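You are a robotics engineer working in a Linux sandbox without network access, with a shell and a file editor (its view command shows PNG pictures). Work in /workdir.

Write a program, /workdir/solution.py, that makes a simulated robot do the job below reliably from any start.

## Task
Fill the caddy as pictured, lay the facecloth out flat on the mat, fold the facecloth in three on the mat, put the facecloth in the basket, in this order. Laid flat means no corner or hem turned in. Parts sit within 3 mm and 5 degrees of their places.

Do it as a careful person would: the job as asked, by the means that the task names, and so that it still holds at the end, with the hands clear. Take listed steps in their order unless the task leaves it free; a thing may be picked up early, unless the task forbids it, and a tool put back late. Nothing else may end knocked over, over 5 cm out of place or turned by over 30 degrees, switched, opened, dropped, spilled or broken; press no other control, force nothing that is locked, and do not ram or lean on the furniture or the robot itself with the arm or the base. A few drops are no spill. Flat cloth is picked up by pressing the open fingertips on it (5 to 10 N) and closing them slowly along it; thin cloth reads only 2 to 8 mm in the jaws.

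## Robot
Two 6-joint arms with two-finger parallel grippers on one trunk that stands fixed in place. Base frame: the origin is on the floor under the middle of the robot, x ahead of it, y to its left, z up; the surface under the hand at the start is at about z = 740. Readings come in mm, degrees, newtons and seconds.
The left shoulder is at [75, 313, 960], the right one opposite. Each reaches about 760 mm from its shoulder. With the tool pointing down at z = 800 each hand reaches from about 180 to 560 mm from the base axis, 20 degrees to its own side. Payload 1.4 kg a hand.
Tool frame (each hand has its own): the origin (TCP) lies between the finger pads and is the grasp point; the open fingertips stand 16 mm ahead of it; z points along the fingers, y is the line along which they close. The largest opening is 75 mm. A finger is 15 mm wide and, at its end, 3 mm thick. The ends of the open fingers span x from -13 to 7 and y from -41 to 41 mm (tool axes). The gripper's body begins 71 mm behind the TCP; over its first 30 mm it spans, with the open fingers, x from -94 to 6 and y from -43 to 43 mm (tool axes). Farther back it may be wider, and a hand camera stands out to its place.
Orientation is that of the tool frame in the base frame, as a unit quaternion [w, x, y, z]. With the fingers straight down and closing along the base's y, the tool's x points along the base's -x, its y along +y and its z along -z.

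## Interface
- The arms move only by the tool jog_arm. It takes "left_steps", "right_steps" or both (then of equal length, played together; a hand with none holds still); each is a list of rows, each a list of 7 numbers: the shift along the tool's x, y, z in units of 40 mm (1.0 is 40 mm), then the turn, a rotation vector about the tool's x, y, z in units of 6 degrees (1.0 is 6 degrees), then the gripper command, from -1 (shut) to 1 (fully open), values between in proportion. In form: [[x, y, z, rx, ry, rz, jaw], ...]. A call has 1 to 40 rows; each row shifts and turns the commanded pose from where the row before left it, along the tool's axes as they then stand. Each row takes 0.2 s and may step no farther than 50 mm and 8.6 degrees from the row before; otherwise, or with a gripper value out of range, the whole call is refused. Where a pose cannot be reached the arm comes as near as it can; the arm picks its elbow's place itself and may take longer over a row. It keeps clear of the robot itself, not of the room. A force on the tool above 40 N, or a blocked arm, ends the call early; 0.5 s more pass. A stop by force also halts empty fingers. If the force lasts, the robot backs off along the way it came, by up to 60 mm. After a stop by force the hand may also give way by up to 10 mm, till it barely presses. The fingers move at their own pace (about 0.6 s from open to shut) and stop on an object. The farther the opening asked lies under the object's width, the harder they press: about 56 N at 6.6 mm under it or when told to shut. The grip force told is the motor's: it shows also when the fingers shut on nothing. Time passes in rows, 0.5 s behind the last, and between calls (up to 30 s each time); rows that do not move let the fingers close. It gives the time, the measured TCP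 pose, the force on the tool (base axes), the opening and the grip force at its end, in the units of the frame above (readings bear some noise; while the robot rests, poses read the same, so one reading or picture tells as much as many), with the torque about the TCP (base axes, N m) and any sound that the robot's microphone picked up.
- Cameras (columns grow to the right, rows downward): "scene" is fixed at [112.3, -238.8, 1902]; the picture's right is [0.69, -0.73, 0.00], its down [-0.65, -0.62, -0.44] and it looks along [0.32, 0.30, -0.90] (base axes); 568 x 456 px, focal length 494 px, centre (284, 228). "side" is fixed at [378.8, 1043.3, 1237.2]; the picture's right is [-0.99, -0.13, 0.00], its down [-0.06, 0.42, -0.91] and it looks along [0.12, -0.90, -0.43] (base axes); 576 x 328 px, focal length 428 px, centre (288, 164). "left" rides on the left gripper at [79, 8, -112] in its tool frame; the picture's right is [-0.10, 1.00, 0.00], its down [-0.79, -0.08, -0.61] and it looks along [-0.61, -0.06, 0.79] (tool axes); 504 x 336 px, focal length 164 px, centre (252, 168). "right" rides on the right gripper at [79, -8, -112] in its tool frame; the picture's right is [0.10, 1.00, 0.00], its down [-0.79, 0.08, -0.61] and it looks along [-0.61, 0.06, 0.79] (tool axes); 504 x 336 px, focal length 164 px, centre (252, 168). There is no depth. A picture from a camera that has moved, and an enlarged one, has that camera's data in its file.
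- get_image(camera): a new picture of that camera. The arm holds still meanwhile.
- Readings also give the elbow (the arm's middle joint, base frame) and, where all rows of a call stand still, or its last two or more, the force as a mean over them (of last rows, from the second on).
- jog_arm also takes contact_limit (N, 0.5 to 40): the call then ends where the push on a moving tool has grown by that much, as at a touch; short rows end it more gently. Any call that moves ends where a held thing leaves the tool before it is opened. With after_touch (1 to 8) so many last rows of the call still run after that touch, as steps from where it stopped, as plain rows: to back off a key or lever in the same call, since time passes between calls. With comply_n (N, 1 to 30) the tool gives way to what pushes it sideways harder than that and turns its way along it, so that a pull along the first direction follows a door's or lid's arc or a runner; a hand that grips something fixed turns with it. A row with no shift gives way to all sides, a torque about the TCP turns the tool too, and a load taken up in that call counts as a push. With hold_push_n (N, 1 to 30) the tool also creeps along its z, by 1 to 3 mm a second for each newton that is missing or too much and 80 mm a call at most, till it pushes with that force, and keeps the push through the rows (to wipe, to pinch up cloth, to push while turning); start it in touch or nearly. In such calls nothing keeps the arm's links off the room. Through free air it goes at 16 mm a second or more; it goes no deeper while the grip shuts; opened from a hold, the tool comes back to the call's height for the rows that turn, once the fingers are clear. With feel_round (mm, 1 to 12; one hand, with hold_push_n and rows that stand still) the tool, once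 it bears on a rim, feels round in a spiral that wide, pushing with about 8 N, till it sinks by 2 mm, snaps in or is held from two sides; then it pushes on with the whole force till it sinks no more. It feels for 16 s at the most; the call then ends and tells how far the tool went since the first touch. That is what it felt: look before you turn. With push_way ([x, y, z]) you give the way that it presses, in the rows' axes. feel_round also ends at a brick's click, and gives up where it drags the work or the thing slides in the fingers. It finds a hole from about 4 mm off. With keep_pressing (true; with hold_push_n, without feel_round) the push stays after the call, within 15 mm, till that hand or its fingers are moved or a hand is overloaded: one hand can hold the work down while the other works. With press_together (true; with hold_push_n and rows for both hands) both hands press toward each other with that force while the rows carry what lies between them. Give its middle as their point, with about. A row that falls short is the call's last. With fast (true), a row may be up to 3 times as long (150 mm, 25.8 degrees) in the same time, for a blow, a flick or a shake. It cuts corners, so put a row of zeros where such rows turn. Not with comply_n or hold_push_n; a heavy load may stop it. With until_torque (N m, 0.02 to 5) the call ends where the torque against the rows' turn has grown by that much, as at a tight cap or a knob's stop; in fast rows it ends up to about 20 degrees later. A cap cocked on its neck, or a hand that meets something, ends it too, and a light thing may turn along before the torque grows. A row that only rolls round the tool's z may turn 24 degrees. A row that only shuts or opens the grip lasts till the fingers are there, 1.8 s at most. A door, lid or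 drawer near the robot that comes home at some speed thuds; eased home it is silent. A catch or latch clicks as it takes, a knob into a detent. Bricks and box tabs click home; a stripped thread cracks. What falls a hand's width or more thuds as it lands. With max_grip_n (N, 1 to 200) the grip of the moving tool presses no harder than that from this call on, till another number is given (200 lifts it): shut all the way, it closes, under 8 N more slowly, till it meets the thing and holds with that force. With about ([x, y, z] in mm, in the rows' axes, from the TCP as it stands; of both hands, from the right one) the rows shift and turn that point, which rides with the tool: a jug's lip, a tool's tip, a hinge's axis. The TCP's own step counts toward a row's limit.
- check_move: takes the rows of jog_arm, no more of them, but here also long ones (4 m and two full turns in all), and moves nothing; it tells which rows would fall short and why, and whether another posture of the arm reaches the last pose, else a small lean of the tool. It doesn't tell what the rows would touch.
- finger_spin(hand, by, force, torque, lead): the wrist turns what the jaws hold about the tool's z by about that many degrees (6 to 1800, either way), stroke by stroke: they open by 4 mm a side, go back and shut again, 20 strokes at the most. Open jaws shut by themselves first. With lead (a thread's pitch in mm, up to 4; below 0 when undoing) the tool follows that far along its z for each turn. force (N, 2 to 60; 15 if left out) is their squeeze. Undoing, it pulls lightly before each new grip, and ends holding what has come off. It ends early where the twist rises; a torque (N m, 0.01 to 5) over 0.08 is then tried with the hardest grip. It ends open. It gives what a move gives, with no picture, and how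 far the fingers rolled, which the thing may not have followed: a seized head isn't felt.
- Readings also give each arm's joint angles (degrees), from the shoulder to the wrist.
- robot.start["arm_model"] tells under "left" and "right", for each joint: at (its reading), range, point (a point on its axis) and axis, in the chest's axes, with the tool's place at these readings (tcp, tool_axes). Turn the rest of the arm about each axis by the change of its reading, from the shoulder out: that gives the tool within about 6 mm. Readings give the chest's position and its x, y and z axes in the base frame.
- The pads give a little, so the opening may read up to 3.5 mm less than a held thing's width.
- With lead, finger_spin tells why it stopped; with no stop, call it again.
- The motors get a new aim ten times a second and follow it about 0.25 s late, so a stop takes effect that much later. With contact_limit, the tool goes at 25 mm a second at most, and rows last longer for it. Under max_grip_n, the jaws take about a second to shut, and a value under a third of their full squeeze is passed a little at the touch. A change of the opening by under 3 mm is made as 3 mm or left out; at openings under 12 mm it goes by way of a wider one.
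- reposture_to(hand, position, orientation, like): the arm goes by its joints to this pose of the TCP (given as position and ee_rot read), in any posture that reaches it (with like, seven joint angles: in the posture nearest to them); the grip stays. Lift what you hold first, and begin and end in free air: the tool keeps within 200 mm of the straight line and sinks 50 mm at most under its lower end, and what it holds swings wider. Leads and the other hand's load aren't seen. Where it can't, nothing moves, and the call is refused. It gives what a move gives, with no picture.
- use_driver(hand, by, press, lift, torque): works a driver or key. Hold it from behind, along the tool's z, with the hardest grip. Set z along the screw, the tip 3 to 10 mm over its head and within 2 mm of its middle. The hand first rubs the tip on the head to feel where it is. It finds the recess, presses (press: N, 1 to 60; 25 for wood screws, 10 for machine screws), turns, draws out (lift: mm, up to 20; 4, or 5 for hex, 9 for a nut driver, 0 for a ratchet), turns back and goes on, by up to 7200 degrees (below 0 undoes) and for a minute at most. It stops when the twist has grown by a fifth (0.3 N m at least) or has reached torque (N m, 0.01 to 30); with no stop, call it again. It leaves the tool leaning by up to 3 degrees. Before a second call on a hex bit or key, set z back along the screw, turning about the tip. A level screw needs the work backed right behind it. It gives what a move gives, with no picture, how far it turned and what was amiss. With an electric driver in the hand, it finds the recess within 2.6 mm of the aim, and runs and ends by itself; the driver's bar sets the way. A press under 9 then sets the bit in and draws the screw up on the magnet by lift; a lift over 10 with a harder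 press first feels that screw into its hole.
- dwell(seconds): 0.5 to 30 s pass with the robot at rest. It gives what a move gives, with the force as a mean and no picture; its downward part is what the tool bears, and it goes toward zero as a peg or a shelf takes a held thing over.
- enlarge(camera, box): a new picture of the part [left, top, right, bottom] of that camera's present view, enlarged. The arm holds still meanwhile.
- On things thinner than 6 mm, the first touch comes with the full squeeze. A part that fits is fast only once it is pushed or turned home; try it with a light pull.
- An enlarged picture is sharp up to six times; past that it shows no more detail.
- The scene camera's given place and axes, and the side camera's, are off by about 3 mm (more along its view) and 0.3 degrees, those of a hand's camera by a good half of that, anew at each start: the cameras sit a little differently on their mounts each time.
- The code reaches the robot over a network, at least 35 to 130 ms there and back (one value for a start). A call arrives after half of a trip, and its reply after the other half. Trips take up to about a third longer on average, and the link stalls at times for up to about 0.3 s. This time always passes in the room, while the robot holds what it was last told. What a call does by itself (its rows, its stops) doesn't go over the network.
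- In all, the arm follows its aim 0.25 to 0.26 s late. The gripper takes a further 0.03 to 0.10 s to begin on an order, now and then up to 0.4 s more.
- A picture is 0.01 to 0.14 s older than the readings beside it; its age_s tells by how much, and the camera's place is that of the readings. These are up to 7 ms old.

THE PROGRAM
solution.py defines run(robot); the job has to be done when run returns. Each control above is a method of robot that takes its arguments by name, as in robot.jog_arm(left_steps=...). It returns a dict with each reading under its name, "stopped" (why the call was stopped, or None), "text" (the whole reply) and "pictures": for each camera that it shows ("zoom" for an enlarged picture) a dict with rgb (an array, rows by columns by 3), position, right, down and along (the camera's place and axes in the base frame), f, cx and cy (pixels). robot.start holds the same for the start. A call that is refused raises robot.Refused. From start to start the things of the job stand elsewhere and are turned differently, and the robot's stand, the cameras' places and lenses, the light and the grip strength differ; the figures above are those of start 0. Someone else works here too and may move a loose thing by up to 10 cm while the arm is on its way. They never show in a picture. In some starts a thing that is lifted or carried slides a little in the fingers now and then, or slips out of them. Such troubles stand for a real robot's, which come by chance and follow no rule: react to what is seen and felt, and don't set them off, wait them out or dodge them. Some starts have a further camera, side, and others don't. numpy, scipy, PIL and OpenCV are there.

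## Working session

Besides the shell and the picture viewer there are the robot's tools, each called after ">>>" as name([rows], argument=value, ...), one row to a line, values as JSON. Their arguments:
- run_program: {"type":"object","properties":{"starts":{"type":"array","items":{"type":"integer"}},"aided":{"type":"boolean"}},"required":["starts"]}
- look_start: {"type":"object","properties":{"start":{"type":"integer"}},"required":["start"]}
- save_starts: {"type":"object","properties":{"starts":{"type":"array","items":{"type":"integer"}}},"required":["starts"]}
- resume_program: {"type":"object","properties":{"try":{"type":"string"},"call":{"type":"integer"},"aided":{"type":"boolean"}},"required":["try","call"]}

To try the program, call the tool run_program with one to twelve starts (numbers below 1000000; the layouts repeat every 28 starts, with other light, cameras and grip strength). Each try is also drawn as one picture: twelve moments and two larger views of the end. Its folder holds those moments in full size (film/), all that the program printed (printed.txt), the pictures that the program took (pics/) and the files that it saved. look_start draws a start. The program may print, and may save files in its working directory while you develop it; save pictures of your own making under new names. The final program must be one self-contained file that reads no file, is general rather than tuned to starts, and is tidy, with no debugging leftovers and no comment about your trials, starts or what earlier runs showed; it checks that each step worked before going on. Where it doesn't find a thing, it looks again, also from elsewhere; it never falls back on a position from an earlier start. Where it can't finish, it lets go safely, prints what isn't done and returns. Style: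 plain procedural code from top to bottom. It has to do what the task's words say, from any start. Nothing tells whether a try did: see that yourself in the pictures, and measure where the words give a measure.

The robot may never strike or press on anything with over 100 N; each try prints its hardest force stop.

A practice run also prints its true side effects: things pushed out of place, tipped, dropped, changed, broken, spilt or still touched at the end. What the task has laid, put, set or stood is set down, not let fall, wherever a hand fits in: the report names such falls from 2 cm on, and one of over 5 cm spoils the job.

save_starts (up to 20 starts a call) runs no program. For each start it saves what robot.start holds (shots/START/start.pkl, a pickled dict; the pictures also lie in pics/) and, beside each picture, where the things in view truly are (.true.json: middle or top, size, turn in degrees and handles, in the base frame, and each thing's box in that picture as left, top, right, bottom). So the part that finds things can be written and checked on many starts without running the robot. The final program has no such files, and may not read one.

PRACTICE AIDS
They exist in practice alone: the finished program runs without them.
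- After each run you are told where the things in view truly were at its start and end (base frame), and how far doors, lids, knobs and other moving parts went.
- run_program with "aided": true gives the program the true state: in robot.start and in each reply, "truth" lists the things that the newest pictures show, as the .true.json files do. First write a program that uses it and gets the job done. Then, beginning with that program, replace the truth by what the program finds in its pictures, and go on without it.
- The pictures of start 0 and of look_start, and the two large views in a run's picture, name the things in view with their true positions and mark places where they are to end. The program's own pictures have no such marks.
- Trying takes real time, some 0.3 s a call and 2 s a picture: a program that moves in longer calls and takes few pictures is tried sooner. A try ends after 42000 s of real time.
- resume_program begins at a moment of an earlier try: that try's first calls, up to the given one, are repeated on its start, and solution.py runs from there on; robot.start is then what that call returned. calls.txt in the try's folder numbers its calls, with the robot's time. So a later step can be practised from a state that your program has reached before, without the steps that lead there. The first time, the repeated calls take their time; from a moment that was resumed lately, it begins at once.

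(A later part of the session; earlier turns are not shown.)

```bash
cd /workdir && cat src/p3_vision.py src/p4_world.py
```

```text
# ---------------------------------------------------------------- cameras and edge fitting

def camera_axes(cam):
    return Rotation.from_matrix(np.array([cam["right"], cam["down"], cam["along"]]).T).as_matrix()


def placed(cam, position, axes):
    return dict(cam, position=position, right=axes[:, 0], down=axes[:, 1], along=axes[:, 2])


def project(cam, points):
    d = np.asarray(points, float) - cam["position"]
    depth = np.maximum(d @ cam["along"], 1.0)
    return np.stack([cam["cx"] + cam["f"] * (d @ cam["right"]) / depth,
                     cam["cy"] + cam["f"] * (d @ cam["down"]) / depth], -1)


def on_level(cam, pixels, z):
    """Where the rays through these pixels meet the height z."""
    uv = (np.asarray(pixels, float) - [cam["cx"], cam["cy"]]) / cam["f"]
    rays = uv[..., :1] * cam["right"] + uv[..., 1:] * cam["down"] + cam["along"]
    return cam["position"] + rays * (z - cam["position"][2]) / np.minimum(rays[..., 2:], -1e-3)


def in_picture(cam, pixels, margin=0):
    height, width = cam["rgb"].shape[:2]
    return ((pixels > margin) & (pixels < [width - margin, height - margin])).all(-1)


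def sample(image, pixels):
    uv = (pixels - 0.5).astype(np.float32)
    return cv2.remap(image, uv[..., 0], uv[..., 1], cv2.INTER_LINEAR, borderMode=cv2.BORDER_REPLICATE)


def balanced(cam):
    """The picture in units of the table's colour, which is the commonest pale, nearly grey one."""
    rgb = cam["rgb"].astype(np.float32)
    pixels = rgb[::3, ::3].reshape(-1, 3) + 1
    light = pixels.mean(1)
    grey = pixels.min(1) > 0.62 * pixels.max(1)
    pale = grey & (light > 0.6 * np.percentile(light, 95))
    return rgb / np.median(pixels[pale] if pale.sum() > 100 else light[:, None], axis=0).astype(np.float32)


def segment(a, b, spacing):
    """Points along an edge and its direction; the inside lies to the left, seen from outside the body."""
    count = max(2, int(norm(b - a) / spacing))
    share = (np.arange(count)[:, None] + 0.5) / count
    return np.stack([a + share * (b - a), np.tile(unit(b - a), (count, 1))], 1)


def rectangle(sx, sy, z, spacing, y=0.0):
    c = [vec(a * sx / 2, y + b * sy / 2, z) for a, b in ((1, 1), (-1, 1), (-1, -1), (1, -1))]
    return [segment(c[i], c[(i + 1) % 4], spacing) for i in range(4)]


def circle(radius, z, count, y=0.0):
    a = np.linspace(0, 2 * np.pi, count, endpoint=False)
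    return np.stack([np.c_[radius * np.cos(a), y + radius * np.sin(a), z + 0 * a],
                     np.c_[-np.sin(a), np.cos(a), 0 * a]], 1)


def posed(edges, origin, R):
    return np.stack([edges[:, 0] @ R.T + origin, edges[:, 1] @ R.T], 1)


def edge_pixels(cam, edges):
    """The edge points in the picture and their outward normals."""
    uv = project(cam, edges[:, 0])
    along = project(cam, edges[:, 0] + 0.2 * edges[:, 1]) - uv
    along /= np.linalg.norm(along, axis=1, keepdims=True) + 1e-9
    return uv, np.c_[-along[:, 1], along[:, 0]]


def search_edges(image, uv, normals, reach, kinds, score):
    """For each point the offset along its normal of the best edge within reach, and its strength."""
    offsets = np.arange(-reach - 3.5, reach + 3.51, 0.5)
    lines = sample(image, uv[:, None] + normals[:, None] * offsets[:, None])
    wide = ndimage.uniform_filter1d(lines, 3, axis=1)
    step = ndimage.gaussian_filter1d(lines, 1.6, axis=1, order=1)[:, 6:-6] * 4
    size, offsets = np.linalg.norm(step, axis=-1), offsets[7:-7]
    a, b, c = size[:, :-2], size[:, 1:-1], size[:, 2:]
    value = np.clip(score(kinds[:, None], wide[:, :-12], wide[:, 12:], step)[:, 1:-1], 0, None) * (b >= a) * (b >= c)
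    best = np.arange(len(uv)), (np.sqrt(value) * (1 - 0.4 * (offsets / (reach + 1)) ** 2)).argmax(1)
    shift = np.clip(0.25 * (a - c) / np.minimum(a - 2 * b + c, -1e-6), -0.25, 0.25)
    return offsets[best[1]] + shift[best], value[best]


def fit_edges(image, model, x, spread, reaches, score, prior=None):
    """Fit the parameters x so that model(x) = (camera, edges, kinds, visible) lies on the picture's edges.

    Returns the parameters, the kinds of the visible points, which of those found their edge, and the covariance.
    """
    x, spread = np.array(x, float), np.array(spread, float)
    prior = x.copy() if prior is None else np.array(prior, float)
    for reach in reaches:
        cam, edges, kinds, visible = model(x)
        uv, normals = edge_pixels(cam, edges)
        use = visible & in_picture(cam, uv, 4)
        if use.sum() < 6:
            return x, kinds[use], np.zeros(use.sum(), bool), np.diag(spread ** 2)
        uv, normals = uv[use], normals[use]
        offset, strength = search_edges(image, uv, normals, reach, kinds[use], score)
        J = np.zeros((len(uv), len(x)))
        for i, nudge in enumerate(np.diag(spread * 0.01)):
            cam, edges = model(x + nudge)[:2]
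            J[:, i] = ((project(cam, edges[use, 0]) - uv) * normals).sum(1) * 100
        step = np.zeros(len(x))
        for scale in np.geomspace(reach / 2, max(0.5, reach / 6), 8):
            weight = np.clip(strength - 0.3, 0, 1) / (1 + ((offset - J @ step) / scale) ** 2) ** 2 / scale ** 2 / 4
            H = J.T @ (J * weight[:, None]) + np.eye(len(x))
            step = np.linalg.solve(H, J.T @ (weight * offset) + (prior - x) / spread)
        x = x + step * spread
    found = (strength > 0.5) & (np.abs(offset - J @ step) < max(1.0, reach / 2))
    return x, kinds[use], found, np.linalg.inv(H) * np.outer(spread, spread)


def edge_support(image, cam, edges, kinds, visible, score, gap):
    """How well the edges lie on the picture, judged from colours gap pixels to either side."""
    uv, normals = edge_pixels(cam, edges)
    inner, outer = sample(image, uv + gap * np.stack([-normals, normals]))
    value = np.clip(score(kinds, inner, outer, outer - inner), 0, 1.5)
    return float((value * (visible & in_picture(cam, uv, 2))).sum())


def ramp(value, low, high):
    return np.clip((value - low) / (high - low), 0, 1)


def lightness(c):
    return c.mean(-1)


def greenness(c):
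    return (c[..., 1] - c[..., 0]) / (lightness(c) + 0.05)


def yellowness(c):
    return ((c[..., 0] + c[..., 1]) / 2 - c[..., 2]) / (lightness(c) + 0.05)


# ---------------------------------------------------------------- the mat and the caddy as landmarks

MAT_SIZE, MAT_TOP = (340.0, 350.0), TABLE + 4
CADDY_SIZE, CADDY_TOP = (66.0, 170.0), TABLE + 28
POCKETS = {"shampoo": (62.0, 30.0, None), "lotion": (21.0, 30.0, None),
           "soap": (-19.0, 52.0, 20.0), "dental kit": (-60.0, 27.0, 22.0)}
MAT_EDGE, CADDY_EDGE, POCKET_EDGE = 0, 1, 2
MAT_EDGES = np.concatenate(rectangle(*MAT_SIZE, MAT_TOP, 7))
CADDY_EDGES = np.concatenate(rectangle(*CADDY_SIZE, CADDY_TOP, 4))
POCKET_EDGES = np.concatenate([circle(a / 2, CADDY_TOP, 36, y) if b is None
                               else np.concatenate(rectangle(a, b, CADDY_TOP, 2.6, y)) for y, a, b in POCKETS.values()])


def landmark_score(kinds, inner, outer, step):
    """Edge strength for the green mat on the table, the caddy's top, and its dark pockets; about 1 is clear."""
    rise = lightness(step)
    mat = rise / 0.1 * ramp(greenness(inner), 0.03, 0.12) * ramp(-greenness(outer), -0.12, -0.06) \
        * ramp(lightness(outer), 0.35, 0.55) * ramp(-yellowness(outer), -0.25, -0.15)
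    on_top = ramp(yellowness(inner), 0.08, 0.18) * ramp(lightness(inner), 0.35, 0.55) * ramp(greenness(inner), -0.3, -0.2)
    rim = (np.abs(rise) / 0.15 + np.maximum(0, step[..., 2] - step[..., 1]) / 0.08) * on_top * ramp(lightness(outer), 0.15, 0.25)
    pocket = rise / 0.12 * ramp(yellowness(outer), 0.08, 0.18) * ramp(greenness(outer), -0.3, -0.2) \
        * ramp(lightness(outer) / (lightness(inner) + 0.01), 1.15, 1.5) * ramp(yellowness(inner), 0.0, 0.1)
    return np.where(kinds == MAT_EDGE, mat, np.where(kinds == CADDY_EDGE, rim, pocket))


def landmark_edges(cam, mat=None, caddy=None):
    """Edges of the mat and the caddy, each given as (x, y, yaw), as this camera sees them."""
    edges, kinds = [], []
    if mat is not None:
        e = posed(MAT_EDGES, at(mat, 0), turn(mat[2]))
        facing = (np.cross(e[:, 1], UP) * (cam["position"] - e[:, 0])).sum(1) > 0
        e[facing, 0, 2] = TABLE
        edges.append(e)
        kinds.append(np.full(len(e), MAT_EDGE))
    if caddy is not None:
        for kind, local in ((CADDY_EDGE, CADDY_EDGES), (POCKET_EDGE, POCKET_EDGES)):
            edges.append(posed(local, at(caddy, 0), turn(caddy[2])))
            kinds.append(np.full(len(local), kind))
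    edges = np.concatenate(edges)
    return cam, edges, np.concatenate(kinds), (edges[:, 0] - cam["position"]) @ cam["along"] > 30


def nudged(cam, x, pivot):
    """The camera shifted by x[:3] (mm) and turned about the pivot by x[3:] (degrees)."""
    Q = rot(np.radians(x[3:6]))
    return placed(cam, pivot + x[:3] + Q @ (cam["position"] - pivot), Q @ camera_axes(cam))


# ---------------------------------------------------------------- looking

def scene_view(points=None):
    """A new scene picture, enlarged round the points if any are given, with the camera's place put right."""
    if points is None:
        cam = S["robot"].get_image(camera="scene")["pictures"]["scene"]
    else:
        cam = enlarged("scene", S["scene"], points)
    return placed(cam, S["scene"]["position"], camera_axes(S["scene"]))


def enlarged(name, cam, points):
    size = vec(*cam["rgb"].shape[1::-1])
    uv = project(cam, points)
    low = np.clip(uv.min(0) - 3, 0, size - 24)
    high = np.clip(uv.max(0) + 3, low + 24, size)
    return S["robot"].enlarge(camera=name, box=[int(v) for v in (*low, *high)])["pictures"]["zoom"]


def block(centre, half_x, half_y, top=TABLE, yaw=0.0):
    corners = np.array([[a * half_x, b * half_y, z] for a in (-1, 1) for b in (-1, 1) for z in (TABLE, top)])
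    return corners @ turn(yaw).T + at(centre, 0)


def level_grid(low, high, z, step):
    x, y = np.meshgrid(np.arange(low[0], high[0], step), np.arange(low[1], high[1], step), indexing="ij")
    return np.stack([x, y, np.full_like(x, z)], -1)


def from_above(cam, image, grid):
    uv = project(cam, grid)
    return sample(image, uv) * in_picture(cam, uv)[..., None]


def best_matches(evidence, grid, template, half, yaws, count=1):
    """Slide and turn template(x, y), which is 1 where evidence is expected and -1 where not. Gives (score, pose)s."""
    step = grid[1, 0, 0] - grid[0, 0, 0]
    axis = np.arange(-int(half / step), int(half / step) + 1) * step
    x, y = np.meshgrid(axis, axis, indexing="ij")
    found = []
    for yaw in yaws:
        c, s = direction(yaw)
        kernel = template(c * x + s * y, c * y - s * x).astype(np.float32)
        fit = cv2.filter2D(evidence.astype(np.float32), -1, kernel / kernel.clip(0).sum(), borderType=cv2.BORDER_CONSTANT)
        index = np.unravel_index(fit.argmax(), fit.shape)
        found.append((float(fit[index]), vec(*grid[index][:2], yaw)))
    return sorted(found, key=lambda match: -match[0])[:count]


def slab(x, y, size, margin):
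    """A template: 1 on a rectangle, -1 on a margin round it."""
    out = np.maximum(np.abs(x) - size[0] / 2, np.abs(y) - size[1] / 2)
    return (out < 0) * 2.0 - (out < margin)


def guess_mat(cam):
    grid = level_grid((150, -500), (900, 500), MAT_TOP, 5)
    colours = from_above(cam, balanced(cam), grid)
    green = (greenness(colours) > 0.15) & (lightness(colours) < 0.8) & (yellowness(colours) < 0.25)
    score, pose = best_matches(green, grid, lambda x, y: slab(x, y, MAT_SIZE, 30), 290, range(-45, 45, 3))[0]
    return pose if score > 0.3 else None


def fit_mat(cam, guess):
    """The mat's pose and, from its known size, a better place for the camera."""
    def model(x):
        return landmark_edges(nudged(cam, x, cam["position"]), mat=x[6:])

    x, _, found, _ = fit_edges(balanced(cam), model, np.r_[np.zeros(6), guess], [2, 2, 5, 0.2, 0.2, 0.2, 60, 60, 10],
                               [24, 12, 6, 3, 2], landmark_score)
    return (x[6:], model(x)[0]) if found.sum() > 60 else (None, cam)


def guess_caddy(cam):
    def template(x, y):
        shape = slab(x, y, CADDY_SIZE, 12)
        for middle, a, b in POCKETS.values():
            shape[np.hypot(x, y - middle) < a / 2 if b is None else slab(x, y - middle, (a, b), 0) > 0] = -1
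        return shape

    grid = level_grid((200, -100), (850, 750), CADDY_TOP, 2.5)
    colours = from_above(cam, balanced(cam), grid)
    stone = ramp(yellowness(colours), 0.1, 0.2) * ramp(greenness(colours), -0.3, -0.15) * ramp(lightness(colours), 0.55, 0.8)
    return [pose for score, pose in best_matches(stone, grid, template, 110, range(-180, 180, 6), 8) if score > 0.25]


def fit_caddy(cam, guesses):
    image, best, most = balanced(cam), None, 110
    for guess in guesses:
        x, _, found, _ = fit_edges(image, lambda x: landmark_edges(cam, caddy=x), guess, [20, 20, 10],
                                   [16, 8, 4, 2, 2], landmark_score)
        if found.sum() > most:
            best, most = x, found.sum()
    return best


def views_of(place, enlarge=()):
    """Pictures of this place, taken as they are asked for: from the scene camera, then from each hand held high.

    The scene camera's is the whole view, or one enlarged round each set of points given.
    """
    park()
    for points in enlarge or [None]:
        yield scene_view(points)
    for hand in sorted(HANDS, key=lambda hand: -SIDE[hand] * place[1]):
        toward = unit(from_shoulder(hand, place))
        P = at(place[:2] - toward * max(150, norm(from_shoulder(hand, place)) - 330), 980)
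        move({hand: [(P, attitude(heading(toward), 15))]}, straight=False, still=1)
        cam = hand_view(hand)
        park([hand])
        yield cam


def find_mat():
    S["scene"] = S["start"]["pictures"]["scene"]
    for cam in views_of(vec(480, 0)):
        guess = guess_mat(cam)
        if guess is not None:
            S["mat"], cam = fit_mat(scene_view(block(guess, 195, 200, yaw=guess[2])), guess)
            if S["mat"] is not None:
                S["scene"] = placed(S["scene"], cam["position"], camera_axes(cam))
                return True
    return False


def find_caddy():
    """Find the caddy, or see whether it is still where it was."""
    def closely(guesses):
        return fit_caddy(scene_view(block(guesses[0], 70, 115, yaw=guesses[0][2])), guesses) if guesses else None

    park()
    seen = None if S["caddy"] is None else closely([S["caddy"]])
    for cam in views_of(S["mat"][:2] + [80, 300]) if seen is None else []:
        seen = closely(guess_caddy(cam))
        if seen is not None:
            break
    if seen is not None and (S["caddy"] is None or norm(seen - S["caddy"]) > 2):
        S["caddy"] = seen
    print("caddy", seen)  # dbg
    return seen is not None


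def hand_view(hand, points=None):
    """A picture from the hand, enlarged round the points if any are given, placed as the arm model has it."""
    P, error = reading(hand)[0], hand_error(hand, angles(hand), camera=True)
    if points is None:
        cam = S["robot"].get_image(camera=hand)["pictures"][hand]
    else:
        cam = enlarged(hand, nudged(carried_camera(hand), error, P), points)
    return nudged(cam, error, P)


def carried_camera(hand):
    """The hand's camera where the present readings put it."""
    start = S["start"]
    cam = start["pictures"][hand]
    P, R = reading(hand)
    Q = R @ Rotation.from_quat(np.roll(start[hand + "_ee_rot"], -1)).as_matrix().T
    return placed(cam, P + Q @ (cam["position"] - start[hand + "_position"]), Q @ camera_axes(cam))


def sight_landmarks(hand, wide=False):
    """Look from the hand, measure where it is from the mat and the caddy, and learn from that."""
    cam = S["robot"].get_image(camera=hand)["pictures"][hand]
    image, P, q = balanced(cam), reading(hand)[0], angles(hand)
    expected = hand_error(hand, q, camera=True)

    def model(x):
        return landmark_edges(nudged(cam, x, P), S["mat"], S["caddy"])

    starts = [expected]
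    if wide:
        blurred = cv2.GaussianBlur(image, (0, 0), 1.5)
        turns = np.stack(np.meshgrid(*[np.arange(-6, 7, 3.0)] * 3), -1).reshape(-1, 3)
        starts = sorted((expected + np.r_[0, 0, 0, t] for t in turns),
                        key=lambda x: -edge_support(blurred, *model(x), landmark_score, 4))[:3]
    fits = [fit_edges(image, model, x, [12, 12, 12, 4, 4, 4], [12, 8, 5, 3, 2, 2] if wide else [6, 4, 3, 2, 2],
                      landmark_score, expected) for x in starts]
    x, _, found, covariance = max(fits, key=lambda fit: fit[2].sum())
    if found.sum() >= 90:
        learn_error(hand, q, x, covariance)
    return found.sum() >= 90


def calibrate(hand):
    """Learn the arm's errors by looking at the mat and the caddy from several poses over the table."""
    side, good = SIDE[hand], 0
    views = [(-150, 150, 200, -35, 10), (-40, 20, 170, 25, 28), (-110, 0, 140, -45, 5), (-60, 190, 140, -10, 25)]
    for dx, dy, height, swivel, pitch in views + [(dx - 30, dy + 30, h + 40, 0, p + 10) for dx, dy, h, _, p in views]:
        P = at(S["mat"][:2] + [dx, side * dy], TABLE + height)
        leans = [attitude(heading(from_shoulder(hand, P)) + side * swivel, pitch + more) for more in range(0, 31, 5)]
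        R = next((R for R in leans if reachable(hand, [(P, R)])), None)
        if R is not None and good < 4:
            move({hand: [(P, R)]}, straight=False, still=1)
            good += sight_landmarks(hand, wide=good < 2)
    return good >= 2
```

```bash
cd /workdir && cat src/p5_items.py src/p6_plan.py
```

```text
# ---------------------------------------------------------------- the toiletries

# Each has its origin at the middle of its foot, and its x along the longer side of its pocket.
ORANGE, PINK, BLUE, GOLD, WHITE, LABEL = 3, 4, 5, 6, 7, 8
ITEMS = {"shampoo": (ORANGE, vec(28, 28, 77)), "lotion": (WHITE, vec(28, 28, 77)),
         "soap": (PINK, vec(50, 18, 48)), "dental kit": (BLUE, vec(25, 20, 85))}
BOTTLES = ("shampoo", "lotion")
SHOULDER, NECK, CAP_RADIUS = 57.0, 64.0, 9.5
POCKET_FLOOR = TABLE + 6


def colour_share(kind, c):
    """How surely (0 to 1) a balanced colour is of this kind."""
    red, yellow = -greenness(c), (c[..., 1] - c[..., 2]) / (lightness(c) + 0.05)
    if kind == ORANGE:
        return ramp(red, 0.12, 0.3) * ramp(yellow, 0.0, 0.04) * ramp(red - yellow, 0.0, 0.1)
    if kind == PINK:
        return ramp(red, 0.1, 0.2) * ramp(-yellow, -0.04, 0.0)
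    if kind == BLUE:
        return ramp(-yellow, 0.05, 0.15) * ramp(-red, 0.0, 0.05)
    if kind == GOLD:
        return ramp(yellow, 0.16, 0.3) * ramp(red, -0.02, 0.06) * ramp(yellow - red, -0.1, 0.05) * ramp(lightness(c), 0.12, 0.2)
    return ramp(-np.abs(red), -0.24, -0.12) * ramp(-np.abs(yellow), -0.29, -0.2) * ramp(lightness(c), 0.17, 0.3)


def item_score(kinds, inner, outer, step):
    """Edge strength for the outline of a toiletry; about 1 is clear."""
    value = np.zeros(inner.shape[:-1])
    for kind in np.unique(kinds):
        colour = ORANGE if kind == LABEL else kind
        inside = colour_share(colour, inner) * (1 - colour_share(colour, outer) * (0.0 if kind == WHITE else 0.85))
        value = np.where(kinds == kind, np.maximum(inside, colour_share(WHITE, inner) * (kind == LABEL)), value)
    return value * np.linalg.norm(step, axis=-1) / (lightness(inner + outer) * 0.08 + 0.04)


def item_parts(name):
    """Upright prisms (colour, corners, foot, top) that make up the item."""
    colour, size = ITEMS[name]
    if name in BOTTLES:
        ring = circle(1.0, 0, 36)[:, 0, :2]
        return [(colour, ring * size[0] / 2, 0.0, SHOULDER), (GOLD, ring * CAP_RADIUS, NECK, size[2])]
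    return [(colour, size[:2] / 2 * [[1, 1], [-1, 1], [-1, -1], [1, -1]], 0.0, size[2])]


def prism_edges(corners, foot, top, kind):
    """Points on a prism's edges, with their kind and the faces (a point and the normal) to their left and right."""
    edges, faces = [], []
    for before, a, b in zip(np.roll(corners, 1, 0), corners, np.roll(corners, -1, 0)):
        normal, earlier = np.cross(at(b - a, 0), UP), np.cross(at(a - before, 0), UP)
        for p, q, left, right in ((at(a, top), at(b, top), UP, normal), (at(a, foot), at(b, foot), normal, -UP),
                                  (at(a, foot), at(a, top), earlier, normal)):
            edges.append(segment(p, q, 2.5 if p[2] != q[2] else 1.5))
            faces.append(np.tile([left, right], (len(edges[-1]), 1, 1)))
    edges = np.concatenate(edges)
    return edges, np.concatenate(faces), np.where((kind == ORANGE) & (np.abs(edges[:, 0, 2] - 28) < 16), LABEL, kind)


ITEM_EDGES = {name: [np.concatenate(column) for column in
                     zip(*[prism_edges(corners, foot, top, kind) for kind, corners, foot, top in item_parts(name)])]
              for name in ITEMS}


def item_edges(cam, name, pose, chosen=None):
    """The item's edges, and which of them form its outline as this camera sees it."""
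    edges, faces, kinds = ITEM_EDGES[name]
    origin, R = pose
    eye = R.T @ (cam["position"] - origin) - edges[:, 0]
    left, right = ((faces[:, k] * eye).sum(1) > 0 for k in (0, 1))
    eye /= np.linalg.norm(eye, axis=1, keepdims=True)
    outline = (left != right) & (np.abs((eye * edges[:, 1]).sum(1)) < 0.95)
    if name in BOTTLES:
        outline &= ~np.isin(edges[:, 0, 2], (SHOULDER, NECK)) | (eye[:, 2] > 0.9)
    edges = posed(edges, origin, R)
    edges[right, 1] *= -1
    return cam, edges, kinds, outline & ((edges[:, 0] - cam["position"]) @ cam["along"] > 25)


def resting_ways(name):
    """Orientations in which the item can rest on a table, each with the height of its middle; upright comes first."""
    size = ITEMS[name][1]
    ways = [(np.eye(3), size[2] / 2), (rot([np.pi / 2, 0, 0]), size[1] / 2)]
    return ways + [(rot([0, np.pi / 2, 0]), size[0] / 2)] * (name == "dental kit")


def resting_pose(name, way, x, floor):
    """The pose of an item that rests this way with its middle over x[:2], turned by x[2]."""
    R, height = resting_ways(name)[way]
    R = turn(x[2]) @ R
    return at(x, floor + height) - R[:, 2] * ITEMS[name][1][2] / 2, R


def resting_place(name, pose):
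    """The way in which the item rests at this pose, and the place (x, y, yaw) of its middle."""
    way = int(np.argmax([abs(R[2] @ pose[1][2]) for R, _ in resting_ways(name)]))
    return way, np.r_[middle(name, pose)[:2], heading((pose[1] @ resting_ways(name)[way][0].T)[:, 0])]


def middle(name, pose):
    return pose[0] + pose[1][:, 2] * ITEMS[name][1][2] / 2


def upright(pose):
    return pose[1][2, 2] > 0.95


def beyond(points, place, size):
    """How far the points lie outside a rectangle of this size at place (x, y, yaw); below 0 inside."""
    local = (np.asarray(points)[..., :2] - place[:2]) @ turn(place[2])[:2, :2]
    return (np.abs(local) - np.array(size) / 2).max(-1)


def floor_under(p):
    if beyond(p, S["caddy"], CADDY_SIZE) < -4:
        return CADDY_TOP
    return MAT_TOP if beyond(p, S["mat"], MAT_SIZE) < 0 else TABLE


def in_work_area(p):
    """Whether this place is on the table, in front of the instruction cards."""
    return -260 < p[0] - S["mat"][0] < 215 and -250 < p[1] - S["mat"][1] < 620


def colour_blobs(cam, image, kind, area):
    """Centres (pixels) of the patches of this colour that cover at least so many square mm, largest first."""
    mask = ndimage.binary_opening(colour_share(kind, cv2.GaussianBlur(image, (0, 0), 0.8)) > 0.5, np.ones((2, 2)))
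    _, _, stats, centres = cv2.connectedComponentsWithStats(mask.astype(np.uint8))
    places = on_level(cam, centres + 0.5, TABLE + 40)
    sizes = stats[:, 4] * ((places - cam["position"]) @ cam["along"] / cam["f"]) ** 2
    return [centres[i] + 0.5 for i in np.argsort(-sizes) if i and sizes[i] > area and in_work_area(places[i])]


def outline_share(kinds, found):
    """How much of the outline was found; a bottle's cap and body count equally."""
    shares = [found[part].sum() / max(12, part.sum()) for part in (kinds == GOLD, kinds != GOLD) if part.any()]
    return float(np.mean(shares)) if shares else 0.0


def fit_resting(cam, image, name, way, guess, reach=6.0):
    """Fit a resting item near the guess (x, y, yaw). Returns its pose and the share of its outline that was found."""
    floor = floor_under(guess)
    scale = cam["f"] / norm(at(guess, TABLE + 30) - cam["position"])
    x, kinds, found, _ = fit_edges(image, lambda x: item_edges(cam, name, resting_pose(name, way, x, floor + x[3])),
                                   np.r_[guess, 0], [10, 10, 15, 1.2],
                                   np.geomspace(max(3, reach * scale), max(2, 1.8 * scale), 4), item_score)
    return resting_pose(name, way, x, floor + x[3]), outline_share(kinds, found)


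def search_item(cam, name):
    """The pose of a loose item anywhere in this picture, standing or lying, or None."""
    image, (colour, size) = balanced(cam), ITEMS[name]
    marks = [(GOLD, 50, 70.0)] * (name in BOTTLES) + [(colour, 200, size[2] * 0.55)] * (colour != WHITE)
    best, most = None, 0.45 if colour == WHITE else 0.33
    for pixel, mark in [(pixel, mark) for kind, area, mark in marks for pixel in colour_blobs(cam, image, kind, area)[:8]]:
        for way in range(len(resting_ways(name))):
            guesses = []
            for yaw in np.arange(0, 360 if way else 1, 12) if name in BOTTLES else np.arange(0, 180, 15):
                origin, R = resting_pose(name, way, vec(0, 0, yaw), floor_under(on_level(cam, pixel, TABLE + 40)))
                spot = origin + R[:, 2] * mark
                x = np.r_[(on_level(cam, pixel, spot[2]) - spot)[:2], yaw]
                gap = max(1.5, 3 * cam["f"] / norm(at(x, TABLE) - cam["position"]))
                model = item_edges(cam, name, (origin + at(x, 0), R))
                guesses.append((edge_support(image, *model, item_score, gap) / (model[3].sum() + 1), x))
            for support, x in sorted(guesses, key=lambda guess: -guess[0])[:2]:
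                pose, share = fit_resting(cam, image, name, way, x) if support > 0.08 else (None, 0)
                share -= 0.08 * (way > 0)
                if share > most and (name not in BOTTLES or body_is_orange(cam, image, pose) == (colour == ORANGE)):
                    best, most = pose, share
    debug_fit("search", cam, name, best, most)  # dbg
    return best


def body_is_orange(cam, image, pose):
    points = np.array([circle(12, z, 16)[:, 0] for z in range(6, 62, 5)]) @ pose[1].T + pose[0]
    return colour_share(ORANGE, sample(image, project(cam, points))).mean() > 0.15


# ---------------------------------------------------------------- planning a grasp

def hand_points(width):
    """Points on the fingers, the gripper's body and its camera at this opening (tool frame of the left hand)."""
    points = []
    for up, front, thick in ((0, -13, 4), (10, -20, 6), (20, -27, 8), (30, -34, 10), (40, -42, 13), (50, -52, 16),
                             (62, -72, 21), (75, -94, 23)):
        points += [(x, side * (width / 2 + out), 16 - up) for x in np.linspace(front, 7, 3 + up // 8)
                   for side in (-1, 1) for out in (0, thick)]
    points += [(x, y, z) for x in np.linspace(-94, 10, 8) for y in np.linspace(-55, 55, 9) for z in (-68, -100)]
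    points += [(x, y, z) for x in (20, 35, 50, 65, 80, 97) for y in (-6, 8, 22) for z in (-100, -130)]
    return np.array(points, float)


def item_points(name):
    """Points on the body of an item, in its own frame."""
    _, corners, _, top = item_parts(name)[0]
    ring = corners[::3] if name in BOTTLES else np.concatenate(rectangle(*ITEMS[name][1][:2], 0, 6))[:, 0, :2]
    return np.array([at(p, z) for p in ring for z in (0, top / 2, top)])


def gap_to_item(points, name, pose):
    local = (points - pose[0]) @ pose[1]
    size = ITEMS[name][1]
    if name in BOTTLES:
        radial = np.hypot(local[..., 0], local[..., 1])
        return np.minimum(np.maximum(radial - size[0] / 2, np.maximum(local[..., 2] - NECK + 3, -local[..., 2])),
                          np.maximum(radial - CAP_RADIUS, np.abs(local[..., 2] - size[2] / 2) - size[2] / 2))
    return (np.abs(local - [0, 0, size[2] / 2]) - size / 2).max(-1)


def gap_to_things(points, skip=None):
    """The least gap from these points to the caddy, the cards behind it and every item but one."""
    gaps = [np.maximum(S["mat"][0] + 225 - points[..., 0], points[..., 2] - TABLE - 260),
            np.maximum(beyond(points, S["caddy"], CADDY_SIZE), points[..., 2] - CADDY_TOP)]
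    gaps += [gap_to_item(points, name, pose) for name, pose in item_poses().items() if name != skip]
    return float(np.min(gaps))


def seat(name):
    """The pose of the item in its pocket."""
    R = turn(S["caddy"][2])
    return at(S["caddy"], POCKET_FLOOR) + R[:, 1] * POCKETS[name][0], R


def item_poses():
    return {name: seat(name) if name in S["seated"] else pose for name, pose in S["items"].items()
            if pose is not None or name in S["seated"]}


def grasp_width(name, pose, R):
    size = ITEMS[name][1]
    return size[0] if name in BOTTLES else float(np.abs(pose[1].T @ R[:, 1]) @ size)


def grasps(name, pose, pitch, every):
    """Tool poses that hold a standing or lying item, each with the width held."""
    if upright(pose):
        yaws = np.arange(-120, 121, 15.0) if name in BOTTLES else heading(pose[1][:, 0]) + np.arange(0, 360, every)
        point = pose[0] + UP * {"soap": 39, "dental kit": 58}.get(name, 44)
    else:
        yaws = heading(pose[1][:, 2]) + vec(0, 180)
        point = at(pose[0] + pose[1][:, 2] * (32 if name == "soap" else 42), floor_under(middle(name, pose)))
        point[2] += 17 if pitch > 20 else 15
    for yaw in yaws:
        R = attitude(yaw, pitch)
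        yield (point - R @ vec(-4, 0, 7), R), grasp_width(name, pose, R)


def pose_merit(name, pose, width, lift, enough):
    """How good a place this is for the hand: below 0 if it cannot go there, else the higher the roomier."""
    points = hand_points(width) @ pose[1].T + pose[0]
    gap = gap_to_things(points, name)
    if gap < min(2.0, enough / 4) or points[:, 2].min() < TABLE + 1:
        return -1.0
    room = min(solve("left", *p)[1] for p in (pose, raised(pose, lift)))
    swivel = abs(wrap(yaw_of(pose) - heading(from_shoulder("left", pose[0]))))
    return -1.0 if room < 5 else 1 + min(gap, enough) / enough * 3 + min(room, 10) / 10 - min(swivel, 120) / 120


def like_goals(name, pose, goal, held):
    """The goal, turned about the vertical in all the ways that serve as well."""
    if upright(goal) and (name in BOTTLES or not upright(pose)):
        yaws = (S["caddy"][2] + vec(0, 10, -10, 45, 60, -60, -30) if upright(pose)
                else heading(from_shoulder("left", goal[0])) + vec(0, 45, -45, 100, -100))
        return [(goal[0], turn(yaw - yaw_of(combined(goal, held))) @ goal[1]) for yaw in yaws]
    return [goal, (goal[0], goal[1] @ turn(180))]


def plan_transfer(name, pose, goals, pitches=(5, 12, 19, 26, 32, 38, 44), every=180, enough=10):
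    """A grasp for the item with which the hand can also set it at one of these poses: (grasp, width, goal) or None."""
    best, most = None, 0.0
    for pitch in pitches:
        if most > 9.6 - abs(pitch) / 25:
            break
        places = {}
        for grasp, width in grasps(name, pose, pitch, every):
            merit = pose_merit(name, grasp, width + 16, 45, 10) - abs(pitch) / 100
            held = combined(inverted(pose), grasp)
            for goal in [like for goal in goals for like in like_goals(name, pose, goal, held)] if merit > -0.5 else []:
                place = combined(goal, held)
                key = tuple(np.round(np.r_[place[0], 20 * place[1].ravel(), width]))
                if key not in places:
                    places[key] = pose_merit(name, place, width + 4, 50, enough)
                if places[key] > 0 and merit + places[key] - abs(pitch) * 0.03 > most:
                    best, most = (grasp, width, goal), merit + places[key] - abs(pitch) * 0.03
    return best


def free_spots(name):
    """Upright poses on clear parts of the mat, the easiest for the left hand first."""
    spots = [at(S["mat"][:2] + [dx, dy], MAT_TOP) for dx in (-120, -70, -20) for dy in (120, 60, 0, -60)]
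    spots = [p for p in spots if gap_to_things(p + UP * vec(5, 25)[:, None], name) > 70]
    return [(p, turn(S["caddy"][2])) for p in sorted(spots, key=lambda p: abs(norm(from_shoulder("left", p)) - 380))[:4]]


def plan_seating(name):
    pose = S["items"][name]
    return plan_transfer(name, pose, [seat(name)], enough=2.4) if upright(pose) else None


def plan_setting_aside(name):
    """A transfer to the mat that leaves the item easier to take: stood up and squared, or at least turned."""
    pose, spots = S["items"][name], free_spots(name)
    if upright(pose):
        return plan_transfer(name, pose, spots, every=90)
    way = resting_place(name, pose)[0]
    across = heading(resting_ways(name)[way][0][:, 2])
    turned = [resting_pose(name, way, np.r_[p[:2], heading(from_shoulder("left", p)) + swivel - across], p[2])
              for p, _ in spots for swivel in (103, -103)]
    return plan_transfer(name, pose, spots, (-36, 42)) or plan_transfer(name, pose, turned, (0, 12, 24, 32))


def in_the_way(name, planner):
    """The loose item without which the planner would find a way, or None."""
    items = S["items"]
    for other in [other for other in items if other not in (name, *S["seated"]) and items[other] is not None]:
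        S["items"] = {**items, other: None}
        plan = planner(name)
        S["items"] = items
        if plan is not None:
            return other
    return None


def next_transfer(name):
    """What brings this item nearer to its pocket: (the item to move, its plan, whether that seats it) or None."""
    for planner in (plan_seating, plan_setting_aside):
        plan = planner(name)
        if plan is not None:
            return name, plan, planner is plan_seating
        other = in_the_way(name, planner)
        plan = other and plan_setting_aside(other)
        if plan is not None:
            return other, plan, False
    return None
```

```bash
cd /workdir && cat src/p7_caddy.py src/p8_see_cloth.py
```

```text
# ---------------------------------------------------------------- seeing the toiletries closely

def item_box(name, pose, margin=0.0):
    size = ITEMS[name][1]
    corners = np.array([[a, b, c] for a in (-1, 1) for b in (-1, 1) for c in (-1, 1)]) * (size / 2 + margin)
    return corners @ pose[1].T + middle(name, pose)


def survey_items():
    """Find the items that are not yet in the caddy."""
    missing = [name for name in ITEMS if name not in S["seated"]]
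    areas = [block(S["mat"][:2] + [-30, y], 210, 230, TABLE + 60) for y in (330, 40)]
    for cam in views_of(S["mat"][:2] + [-30, 300], areas):
        S["items"].update({name: search_item(cam, name) for name in missing})
        missing = [name for name in missing if S["items"][name] is None]
        if not missing:
            return


def sight_item(name):
    """Where the left hand's camera finds the item, looking first where it was last seen, or None."""
    pose = S["items"][name]
    cam = hand_view("left", item_box(name, pose, 16))
    seen, share = fit_resting(cam, balanced(cam), name, *resting_place(name, pose), 9)
    debug_fit("sight", cam, name, seen, share)  # dbg
    return seen if share > 0.45 else None


def moved(pose, x):
    return pose[0] + x[:3], rot(np.radians(x[3:6])) @ pose[1]


def fit_loosely(cam, image, name, pose, spread, reach, lowest):
    """Fit an item that may be shifted and tilted any way; only its outline above the height lowest is used."""
    def model(x):
        _, edges, kinds, visible = item_edges(cam, name, moved(pose, x))
        return cam, edges, kinds, visible & (edges[:, 0, 2] > lowest)

    scale = cam["f"] / norm(pose[0] - cam["position"])
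    x, kinds, found, _ = fit_edges(image, model, np.zeros(6), spread, np.geomspace(max(3, reach * scale), 2.5, 5), item_score)
    return moved(pose, x), outline_share(kinds[kinds != GOLD], found[kinds != GOLD])


def shadow_mask(cam, bodies, spread=9):
    """The pixels that these convex bodies, given by their corners, cover."""
    mask = np.zeros(cam["rgb"].shape[:2], np.uint8)
    for corners in bodies:
        if ((corners - cam["position"]) @ cam["along"]).min() > 10:
            cv2.fillConvexPoly(mask, cv2.convexHull(project(cam, corners).astype(np.int32)), 1)
    return cv2.dilate(mask, np.ones((spread, spread), np.uint8)).astype(np.float32)


def item_hull(name, pose):
    return [np.array([at(p, z) for p in corners for z in (foot, top)]) @ pose[1].T + pose[0]
            for _, corners, foot, top in item_parts(name)]


def sight_at_pocket(name, pose, spread, lowest=-np.inf):
    """Measure in one picture how an item near this pose stands to its pocket. Returns its pose, or None.

    The pose is given as if the caddy stood just where it is believed to, so that the arm's errors drop out.
    """
    pivot = at(seat(name)[0], CADDY_TOP)
    cam = hand_view("left", np.r_[item_box(name, pose, 8), block(pivot, 40, 60, CADDY_TOP, S["caddy"][2])])
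    image, scale = balanced(cam), cam["f"] / norm(pivot - cam["position"])
    view = nudged(cam, S["offset"], pivot)
    debug_case(view, name, pose, spread, lowest)  # dbg
    fits = [fit_loosely(view, image, name, pose, np.array(spread) * slack, 4 * slack, lowest) for slack in (1, 2, 4)]
    pose, share = max(zip(fits, (0, 0.05, 0.12)), key=lambda fit: fit[0][1] - fit[1])[0]
    print("  fits", [round(f[1], 2) for f in fits])  # dbg
    debug_fit("held", view, name, pose, share)  # dbg
    others = [hull for other, p in item_poses().items() if other != name for hull in item_hull(other, p)]
    mask = shadow_mask(view, item_hull(name, pose) + others)

    def model(x):
        shifted, edges, kinds, visible = landmark_edges(nudged(view, x, pivot), caddy=S["caddy"])
        return shifted, edges, kinds, visible & (sample(mask, project(shifted, edges[None, :, 0]))[0] < 0.5)

    fits = [fit_edges(image, model, np.zeros(6), [4, 4, 3, 0.4, 0.4, 1.5], np.geomspace(r * scale, 2.5, 6), landmark_score)
            for r in (3, 9)]
    x, _, found, _ = max(fits, key=lambda fit: fit[2].sum())
    debug_caddy(model(x), x, found)  # dbg
    if share < 0.25 or found.sum() < max(15, 0.25 * len(found)):
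        return None
    S["offset"] = S["offset"] + x
    Q = rot(np.radians(x[3:]))
    return pivot + x[:3] + Q @ (pose[0] - pivot), Q @ pose[1]


def seated(name):
    """Whether the left hand's camera sees the item standing in its pocket."""
    seen = sight_at_pocket(name, seat(name), [1.5, 1.5, 3, 2, 2, 2], CADDY_TOP + 2)
    print("seated", None if seen is None else (seen[0] - seat(name)[0], np.degrees(rotvec(seen[1]))), true_item(name))  # dbg
    return seen is not None and norm(seen[0] - seat(name)[0]) < 5 and seen[1][2, 2] > 0.99


def inspect_pocket(name):
    """Go and look whether the item stands in its pocket."""
    views = [(seat(name)[0] + UP * 100, attitude(S["caddy"][2], pitch)) for pitch in range(10, 50, 5)]
    travel("left", next((view for view in views if reachable("left", [view])), views[-1]), {"left": 60})
    S["offset"] = np.zeros(6)
    return seated(name)


# ---------------------------------------------------------------- filling the caddy

ITEM_GRIP = 22.0            # newtons: firm, but kind to a carton


def holding(width):
    return abs(opening("left") - width + 1) < 4.5


def travel(hand, goal, jaws=None, height=890):
    """Go over everything on the table to this pose. Returns why it stopped early, or None."""
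    rise([hand], height)
    over = raised(goal, max(0, height - goal[0][2]))
    out = unit(from_shoulder(hand, goal[0]))
    choices = [(at(over[0][:2] - back * out, over[0][2]), rot(np.radians(lean) * vec(out[1], -out[0], 0)) @ goal[1])
               for back in (0, 20, 40) for lean in (0, 5, 10, 20)]
    return (move({hand: [next((pose for pose in choices if reachable(hand, [pose], 2)), goal)]}, jaws, straight=False)
            or move({hand: [goal]}, speed=150, still=1))


def take(name, grasp, width):
    """Bring the hand over the item and look again; grip it if it is still there. Returns its pose in the tool frame."""
    expected = S["items"][name]
    hover = raised(grasp, max(40, item_box(name, expected)[:, 2].max() + 32 - grasp[0][2]))
    if travel("left", hover, {"left": width + 16}):
        return None
    sight_landmarks("left")
    seen = sight_item(name)
    if seen is None or norm(middle(name, seen) - middle(name, expected)) > 12:
        return None
    if name in BOTTLES and upright(seen):
        seen = seen[0], expected[1]
    grasp = combined(seen, combined(inverted(expected), grasp))
    settle({"left": (at(grasp[0], hover[0][2]), grasp[1])}, 2.5, 3)
    if creep({"left": raised(grasp, 10)}):
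        return None
    settle({"left": grasp}, 1.8, 3)
    held = combined(inverted(tool_pose("left")), seen)
    grip({"left": 0}, max_grip_n=ITEM_GRIP)
    show("left", "gripped")  # dbg
    if not holding(width):
        grip({"left": width + 16})
        return None
    held[0][1] = 0
    return held


def carry_height(name, held, start, end, width):
    """The least height above the table at which hand and item pass everything on the way from start to end."""
    points = np.r_[hand_points(width), item_points(name) @ held[1].T + held[0]]
    for height in (45, 60, 75, 100, 120):
        (P0, R0), (P1, R1) = (combined((at(pose[0], TABLE + height), pose[1]), inverted(held)) for pose in (start, end))
        gaps = [gap_to_things(points @ (R0 @ rot(s * rotvec(R0.T @ R1))).T + P0 + s * (P1 - P0), name) for s in np.linspace(0, 1, 25)]
        if min(gaps[2:20]) > 13 and min(gaps) > 2:
            break
    return height


def carry(name, held, goal, width):
    """Carry the held item, no higher than need be, to above the goal. Returns whether it got there in the hand."""
    start = combined(tool_pose("left"), held)
    height = carry_height(name, held, start, goal, width)
    way = [combined((at(pose[0], TABLE + height), pose[1]), inverted(held)) for pose in (start, goal)]
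    stopped = move({"left": way}, speed=120)
    print("carry", height, stopped, opening("left"), true_item(name))  # dbg
    return not stopped and holding(width)


def insert(name, held, goal, width):
    """Bring the held item over its pocket by sight, then feel it in and press it home. Returns whether it sank."""
    size, square = ITEMS[name][1], name not in BOTTLES
    rim = at(goal[0], CADDY_TOP)
    ahead = at(direction(yaw_of(combined(goal, inverted(held)))), 0)
    aside = np.cross(UP, ahead)
    lean = np.radians(4.0 * square * ahead - (5.0 if name == "soap" else 7.5) * aside)
    dip = size[0] / 2 * abs(lean @ aside) + size[1] / 2 * abs(lean @ ahead)

    def tool_at(forward, left, depth, share):
        Q = rot(share * lean)
        return {"left": combined((rim + forward * ahead + left * square * aside - depth * Q[:, 2], Q @ goal[1]), inverted(held))}

    def depth():
        return CADDY_TOP - combined(tool_pose("left"), held)[0][2]

    S["offset"] = np.zeros(6)
    for attempt in range(5):
        leaning = (attempt + LEAN_FIRST) % 2
        settle(tool_at(0, 0, -15 - dip * leaning, leaning), 3, 2, held[0])
        tool = tool_pose("left")
        seen = sight_at_pocket(name, combined(tool, held), [2.5, 1.5, 2.5, 1.5, 3, 1.5]) if holding(width) else None
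        if seen is None:
            return False
        print("held change", combined(inverted(tool), seen)[0] - held[0], np.degrees(rotvec(combined(inverted(tool), seen)[1] @ held[1].T)), "foot", seen[0] - rim, true_item(name))  # dbg
        held = combined(inverted(tool), seen)
        if not square:
            goal = goal[0], turn(heading(ahead) - yaw_of(combined(goal, inverted(held)))) @ goal[1]
        if leaning:
            settle(tool_at(2.5, 2, -dip - 4, 1), 1.3, 4, held[0])
            for where in ((2.5, 2, 4, 1), (-1, -1, 5, 1), (-5, -4, 7, 1), (-2, -2, 11, 0.5), (0, 0, 11, 0)):
                creep(tool_at(*where), held[0])
        else:
            settle(tool_at(0, 0, -5, 0), 1.3, 4, held[0])
        print("before feel", leaning, combined(tool_pose("left"), held)[0] - rim, true_item(name), S["reply"]["clock"])  # dbg
        press("left", 7, 12, feel_round=4)
        print("after feel", combined(tool_pose("left"), held)[0] - rim, true_item(name), S["reply"]["clock"], S["reply"]["left_wrist_force"], [line for line in S["reply"]["text"].split("\n") if ": [" not in line and "truth" not in line[:8]][:2])  # dbg
        renew_aim("left", angles("left"))
        if depth() > 14:
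            return holding(width)
        print("BLOCKED", depth())  # dbg
        creep({"left": raised(tool_pose("left"), 12 + max(0, depth()))})
    return False


def let_go(width):
    """Open the left hand just enough and draw it straight up."""
    P, R = tool_pose("left")
    grip({"left": width + 6})
    creep({"left": (P + UP * 12, R)})
    creep({"left": (P + UP * 38, R)})


def set_down(name, held, goal, width):
    """Set the held item down at this pose."""
    carry(name, held, goal, width)
    if holding(width):
        settle({"left": raised(combined(goal, inverted(held)), 7)}, 3, 2)
        press("left", 2, 10)
        renew_aim("left", angles("left"))
        let_go(width + 6)


def transfer(name, plan, into_pocket):
    """Carry out a plan. Returns whether the item is then seen in its pocket."""
    grasp, width, goal = plan
    print("PLAN", name, into_pocket, round(yaw_of(grasp)), round(pitch_of(grasp)), goal[0], upright(goal), S["reply"]["clock"])  # dbg
    held = take(name, grasp, width)
    if held is None:
        print("NOT TAKEN", true_item(name))  # dbg
        return False
    if into_pocket and carry(name, held, goal, width) and insert(name, held, goal, width):
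        let_go(width)
        return seated(name) or inspect_pocket(name)
    if holding(width):
        print("SET DOWN")  # dbg
        set_down(name, held, (free_spots(name)[0][0], goal[1]) if into_pocket else goal, width)
    return False


def fill(name):
    """Put one item into its pocket, looking afresh before every attempt. Returns whether it is seen there."""
    for _ in range(10):
        find_caddy()
        survey_items()
        pose = S["items"][name]
        done = (pose is None or beyond(pose[0], S["caddy"], CADDY_SIZE) < 0) and inspect_pocket(name)
        step = None if done or pose is None else next_transfer(name)
        if done or step is not None and transfer(*step):
            S["seated"].append(name)
            return True
        if step is None: print("NO STEP", name, pose, true_item(name))  # dbg
    return False


# ---------------------------------------------------------------- seeing the cloth and the basket

CLOTH = 290.0               # side of the facecloth
CLOTH_TOP = MAT_TOP + 3
BASKET_SIZE, BASKET_TOP = (150.0, 340.0), TABLE + 32


def warmth(c):
    """About 0.55 for the cloth, 0.4 for wicker and 0 or less for the table and the mat."""
    return (c[..., 0] - c[..., 2]) / (c[..., 0] + 0.15)


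def goldenness(c):
    """About 0.38 for the cloth and 0.22 for wicker."""
    return (c[..., 1] - c[..., 2]) / (c[..., 0] + 0.1)


def find_basket():
    place = S["mat"][:2] + [90, -400]
    grid = level_grid(place - [290, 400], place + [260, 300], (TABLE + BASKET_TOP) / 2, 2.0)
    for cam in views_of(place, [block(place, 200, 300, BASKET_TOP)]):
        colours = cv2.GaussianBlur(from_above(cam, balanced(cam), grid), (0, 0), 1.5)
        wicker = ramp(warmth(colours), 0.12, 0.28) * (1 - 0.55 * ramp(goldenness(colours), 0.28, 0.34))
        score, pose = best_matches(wicker, grid, lambda x, y: slab(x, y, BASKET_SIZE, 25), 215, np.arange(-48, 49, 4.0))[0]
        score, pose = best_matches(wicker, grid, lambda x, y: slab(x, y, BASKET_SIZE, 25), 215, pose[2] + np.arange(-3, 4.0))[0]
        print("basket", round(score, 2), pose)  # dbg
        if score > 0.45:
            S["basket"] = pose
            return True
    return False


def cloth_mask(cam, grid):
    """The largest patch of the cloth's colour on this grid; the basket and the caddy are told apart from it."""
    def hidden_by(place, size, top):
        body = block(place, size[0] / 2 + 5, size[1] / 2 + 5, top, place[2])
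        return sample(shadow_mask(cam, [body], 1), project(cam, grid)) > 0.5

    colours = from_above(cam, cv2.GaussianBlur(balanced(cam), (0, 0), 0.7), grid)
    golden = cv2.GaussianBlur(goldenness(colours), (0, 0), 1.5) > 0.315
    solid = ndimage.binary_closing(ndimage.binary_opening(golden, iterations=3), iterations=5)
    mask = (warmth(colours) > 0.27) & ~hidden_by(S["caddy"], CADDY_SIZE, CADDY_TOP + 60)
    mask &= solid | ~hidden_by(S["basket"], BASKET_SIZE, BASKET_TOP)
    labels, count = ndimage.label(ndimage.binary_opening(mask, iterations=1))
    core = ndimage.sum(golden, labels, np.arange(count + 1))
    return ndimage.binary_fill_holes(labels == core[1:].argmax() + 1) if count else mask & False


def outline_of(mask, grid):
    """Points a millimetre apart round the patch, anticlockwise as seen from above."""
    cells = max(cv2.findContours(mask.astype(np.uint8), cv2.RETR_EXTERNAL, cv2.CHAIN_APPROX_NONE)[0], key=len)[:, 0]
    points = ndimage.gaussian_filter1d(grid[cells[:, 1], cells[:, 0], :2], 1.5, axis=0, mode="wrap")
    if cv2.contourArea(points.astype(np.float32), oriented=True) < 0:
        points = points[::-1]
    points = np.r_[points, points[:1]]
    run = np.r_[0, np.cumsum(np.linalg.norm(np.diff(points, axis=0), axis=1))]
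    return np.stack([np.interp(np.arange(run[-1]), run, points[:, k]) for k in (0, 1)], 1)


def cross(a, b):
    return a[..., 0] * b[..., 1] - a[..., 1] * b[..., 0]


def leftward(v):
    return vec(-v[1], v[0])


def corners_of(outline, span=30):
    """The outline's corners in order. Blunt is how far a corner falls short of where its two edges meet."""
    after, before = np.roll(outline, -span, 0) - outline, np.roll(outline, span, 0) - outline
    angle = np.degrees(np.arctan2(cross(after, before), (after * before).sum(1))) % 360
    corners = []
    for i in np.flatnonzero((angle == ndimage.minimum_filter1d(angle, 2 * span + 1, mode="wrap")) & (angle < 132)):
        around = np.roll(outline, -i, 0)
        a, b = unit(around[45] - around[14]), unit(around[-45] - around[-14])
        apex = around[14] + a * cross(around[-14] - around[14], b) / max(cross(a, b), 0.2)
        corners.append({"index": i, "point": outline[i], "after": a, "before": b, "blunt": norm(apex - outline[i]),
                        "angle": float(np.degrees(np.arctan2(cross(a, b), a @ b)) % 360)})
    return corners


def describe_cloth(cam, low, high):
    grid = level_grid(low, high, CLOTH_TOP, 1.0)
    mask = cloth_mask(cam, grid)
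    if mask.sum() < 6000:
        return None
    outline = outline_of(mask, grid)
    return {"outline": outline, "corners": corners_of(outline), "area": float(mask.sum()), "centre": grid[mask].mean(0)[:2]}


def look_at_cloth():
    """The cloth's outline, corners, area and centre as the scene camera sees them with the hands out of the way."""
    for cam in views_of(S["mat"][:2] - [50, 200]):
        cloth = describe_cloth(cam, S["mat"][:2] - [280, 750], S["mat"][:2] + [260, 400])
        if cloth is not None:
            low, high = cloth["outline"].min(0) - 30, cloth["outline"].max(0) + 30
            cam = scene_view(block((low + high) / 2, *(high - low) / 2, CLOTH_TOP))
            cloth = describe_cloth(cam, low, high) or cloth
            debug_cloth(cam, cloth)  # dbg
            return cloth
    return None


def edge_between(cloth, first, second):
    count = (second["index"] - first["index"]) % len(cloth["outline"])
    return np.roll(cloth["outline"], -first["index"], 0)[:count + 1]


def bulge(edge):
    """The farthest that an edge strays from the straight line between its ends."""
    return float(np.abs(cross(edge - edge[0], unit(edge[-1] - edge[0]))).max())


def four_corners(cloth):
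    """Near left, near right, far right and far left corner if the outline has just these four, else None."""
    corners = cloth["corners"]
    if len(corners) != 4:
        return None
    first = int(np.argmax([corner["point"] @ vec(-1, 1) for corner in corners]))
    return corners[first:] + corners[:first]


def lies_flat(cloth):
    """Whether the cloth shows its whole area and four full edges and corners, and lies square on the mat."""
    corners = four_corners(cloth)
    if corners is None:
        return False
    edges = [edge_between(cloth, a, b) for a, b in zip(corners, corners[1:] + corners[:1])]
    print("flat?", round(cloth["area"] / CLOTH ** 2, 3), [(round(norm(e[-1] - e[0])), round(bulge(e))) for e in edges], [(round(c["angle"]), round(c["blunt"])) for c in corners], round(beyond(cloth["outline"], S["mat"], MAT_SIZE).max()), round(heading(edges[0][0] - edges[0][-1]) - 90))  # dbg
    return (cloth["area"] > 0.95 * CLOTH ** 2
            and all(norm(edge[-1] - edge[0]) > CLOTH - 22 and bulge(edge) < 14 for edge in edges)
            and all(abs(corner["angle"] - 90) < 15 and corner["blunt"] < 7 for corner in corners)
            and beyond(cloth["outline"], S["mat"], MAT_SIZE).max() < 3)


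def strip_of(cloth):
    """Middle, direction (to the left), length and width of the least rectangle round the cloth."""
    centre, (a, b), angle = cv2.minAreaRect(cloth["outline"].astype(np.float32))
    along = direction(angle if a > b else angle + 90)
    return vec(*centre), along * np.sign(along[1]), max(a, b), min(a, b)


def is_folded(cloth, slack=0.0):
    """Whether the cloth forms an even strip of its full length and a third of its width."""
    _, _, length, width = strip_of(cloth)
    print("strip?", round(length), round(width), round(cloth["area"] / length / width, 2), round(cloth["area"] / CLOTH ** 2, 3))  # dbg
    return (abs(length - CLOTH) < 22 + slack and -14 - slack < width - CLOTH / 3 < 24 + slack
            and cloth["area"] > (0.84 - slack / 200) * length * width)


def is_in_basket(cloth):
    """Whether all of the cloth shows inside the basket's rim."""
    at_rim = on_level(S["scene"], project(S["scene"], np.c_[cloth["outline"], np.full(len(cloth["outline"]), CLOTH_TOP)]), BASKET_TOP)
    print("over rim", round(beyond(at_rim, S["basket"], BASKET_SIZE).max(), 1))  # dbg
    return beyond(at_rim, S["basket"], BASKET_SIZE).max() < 2
```

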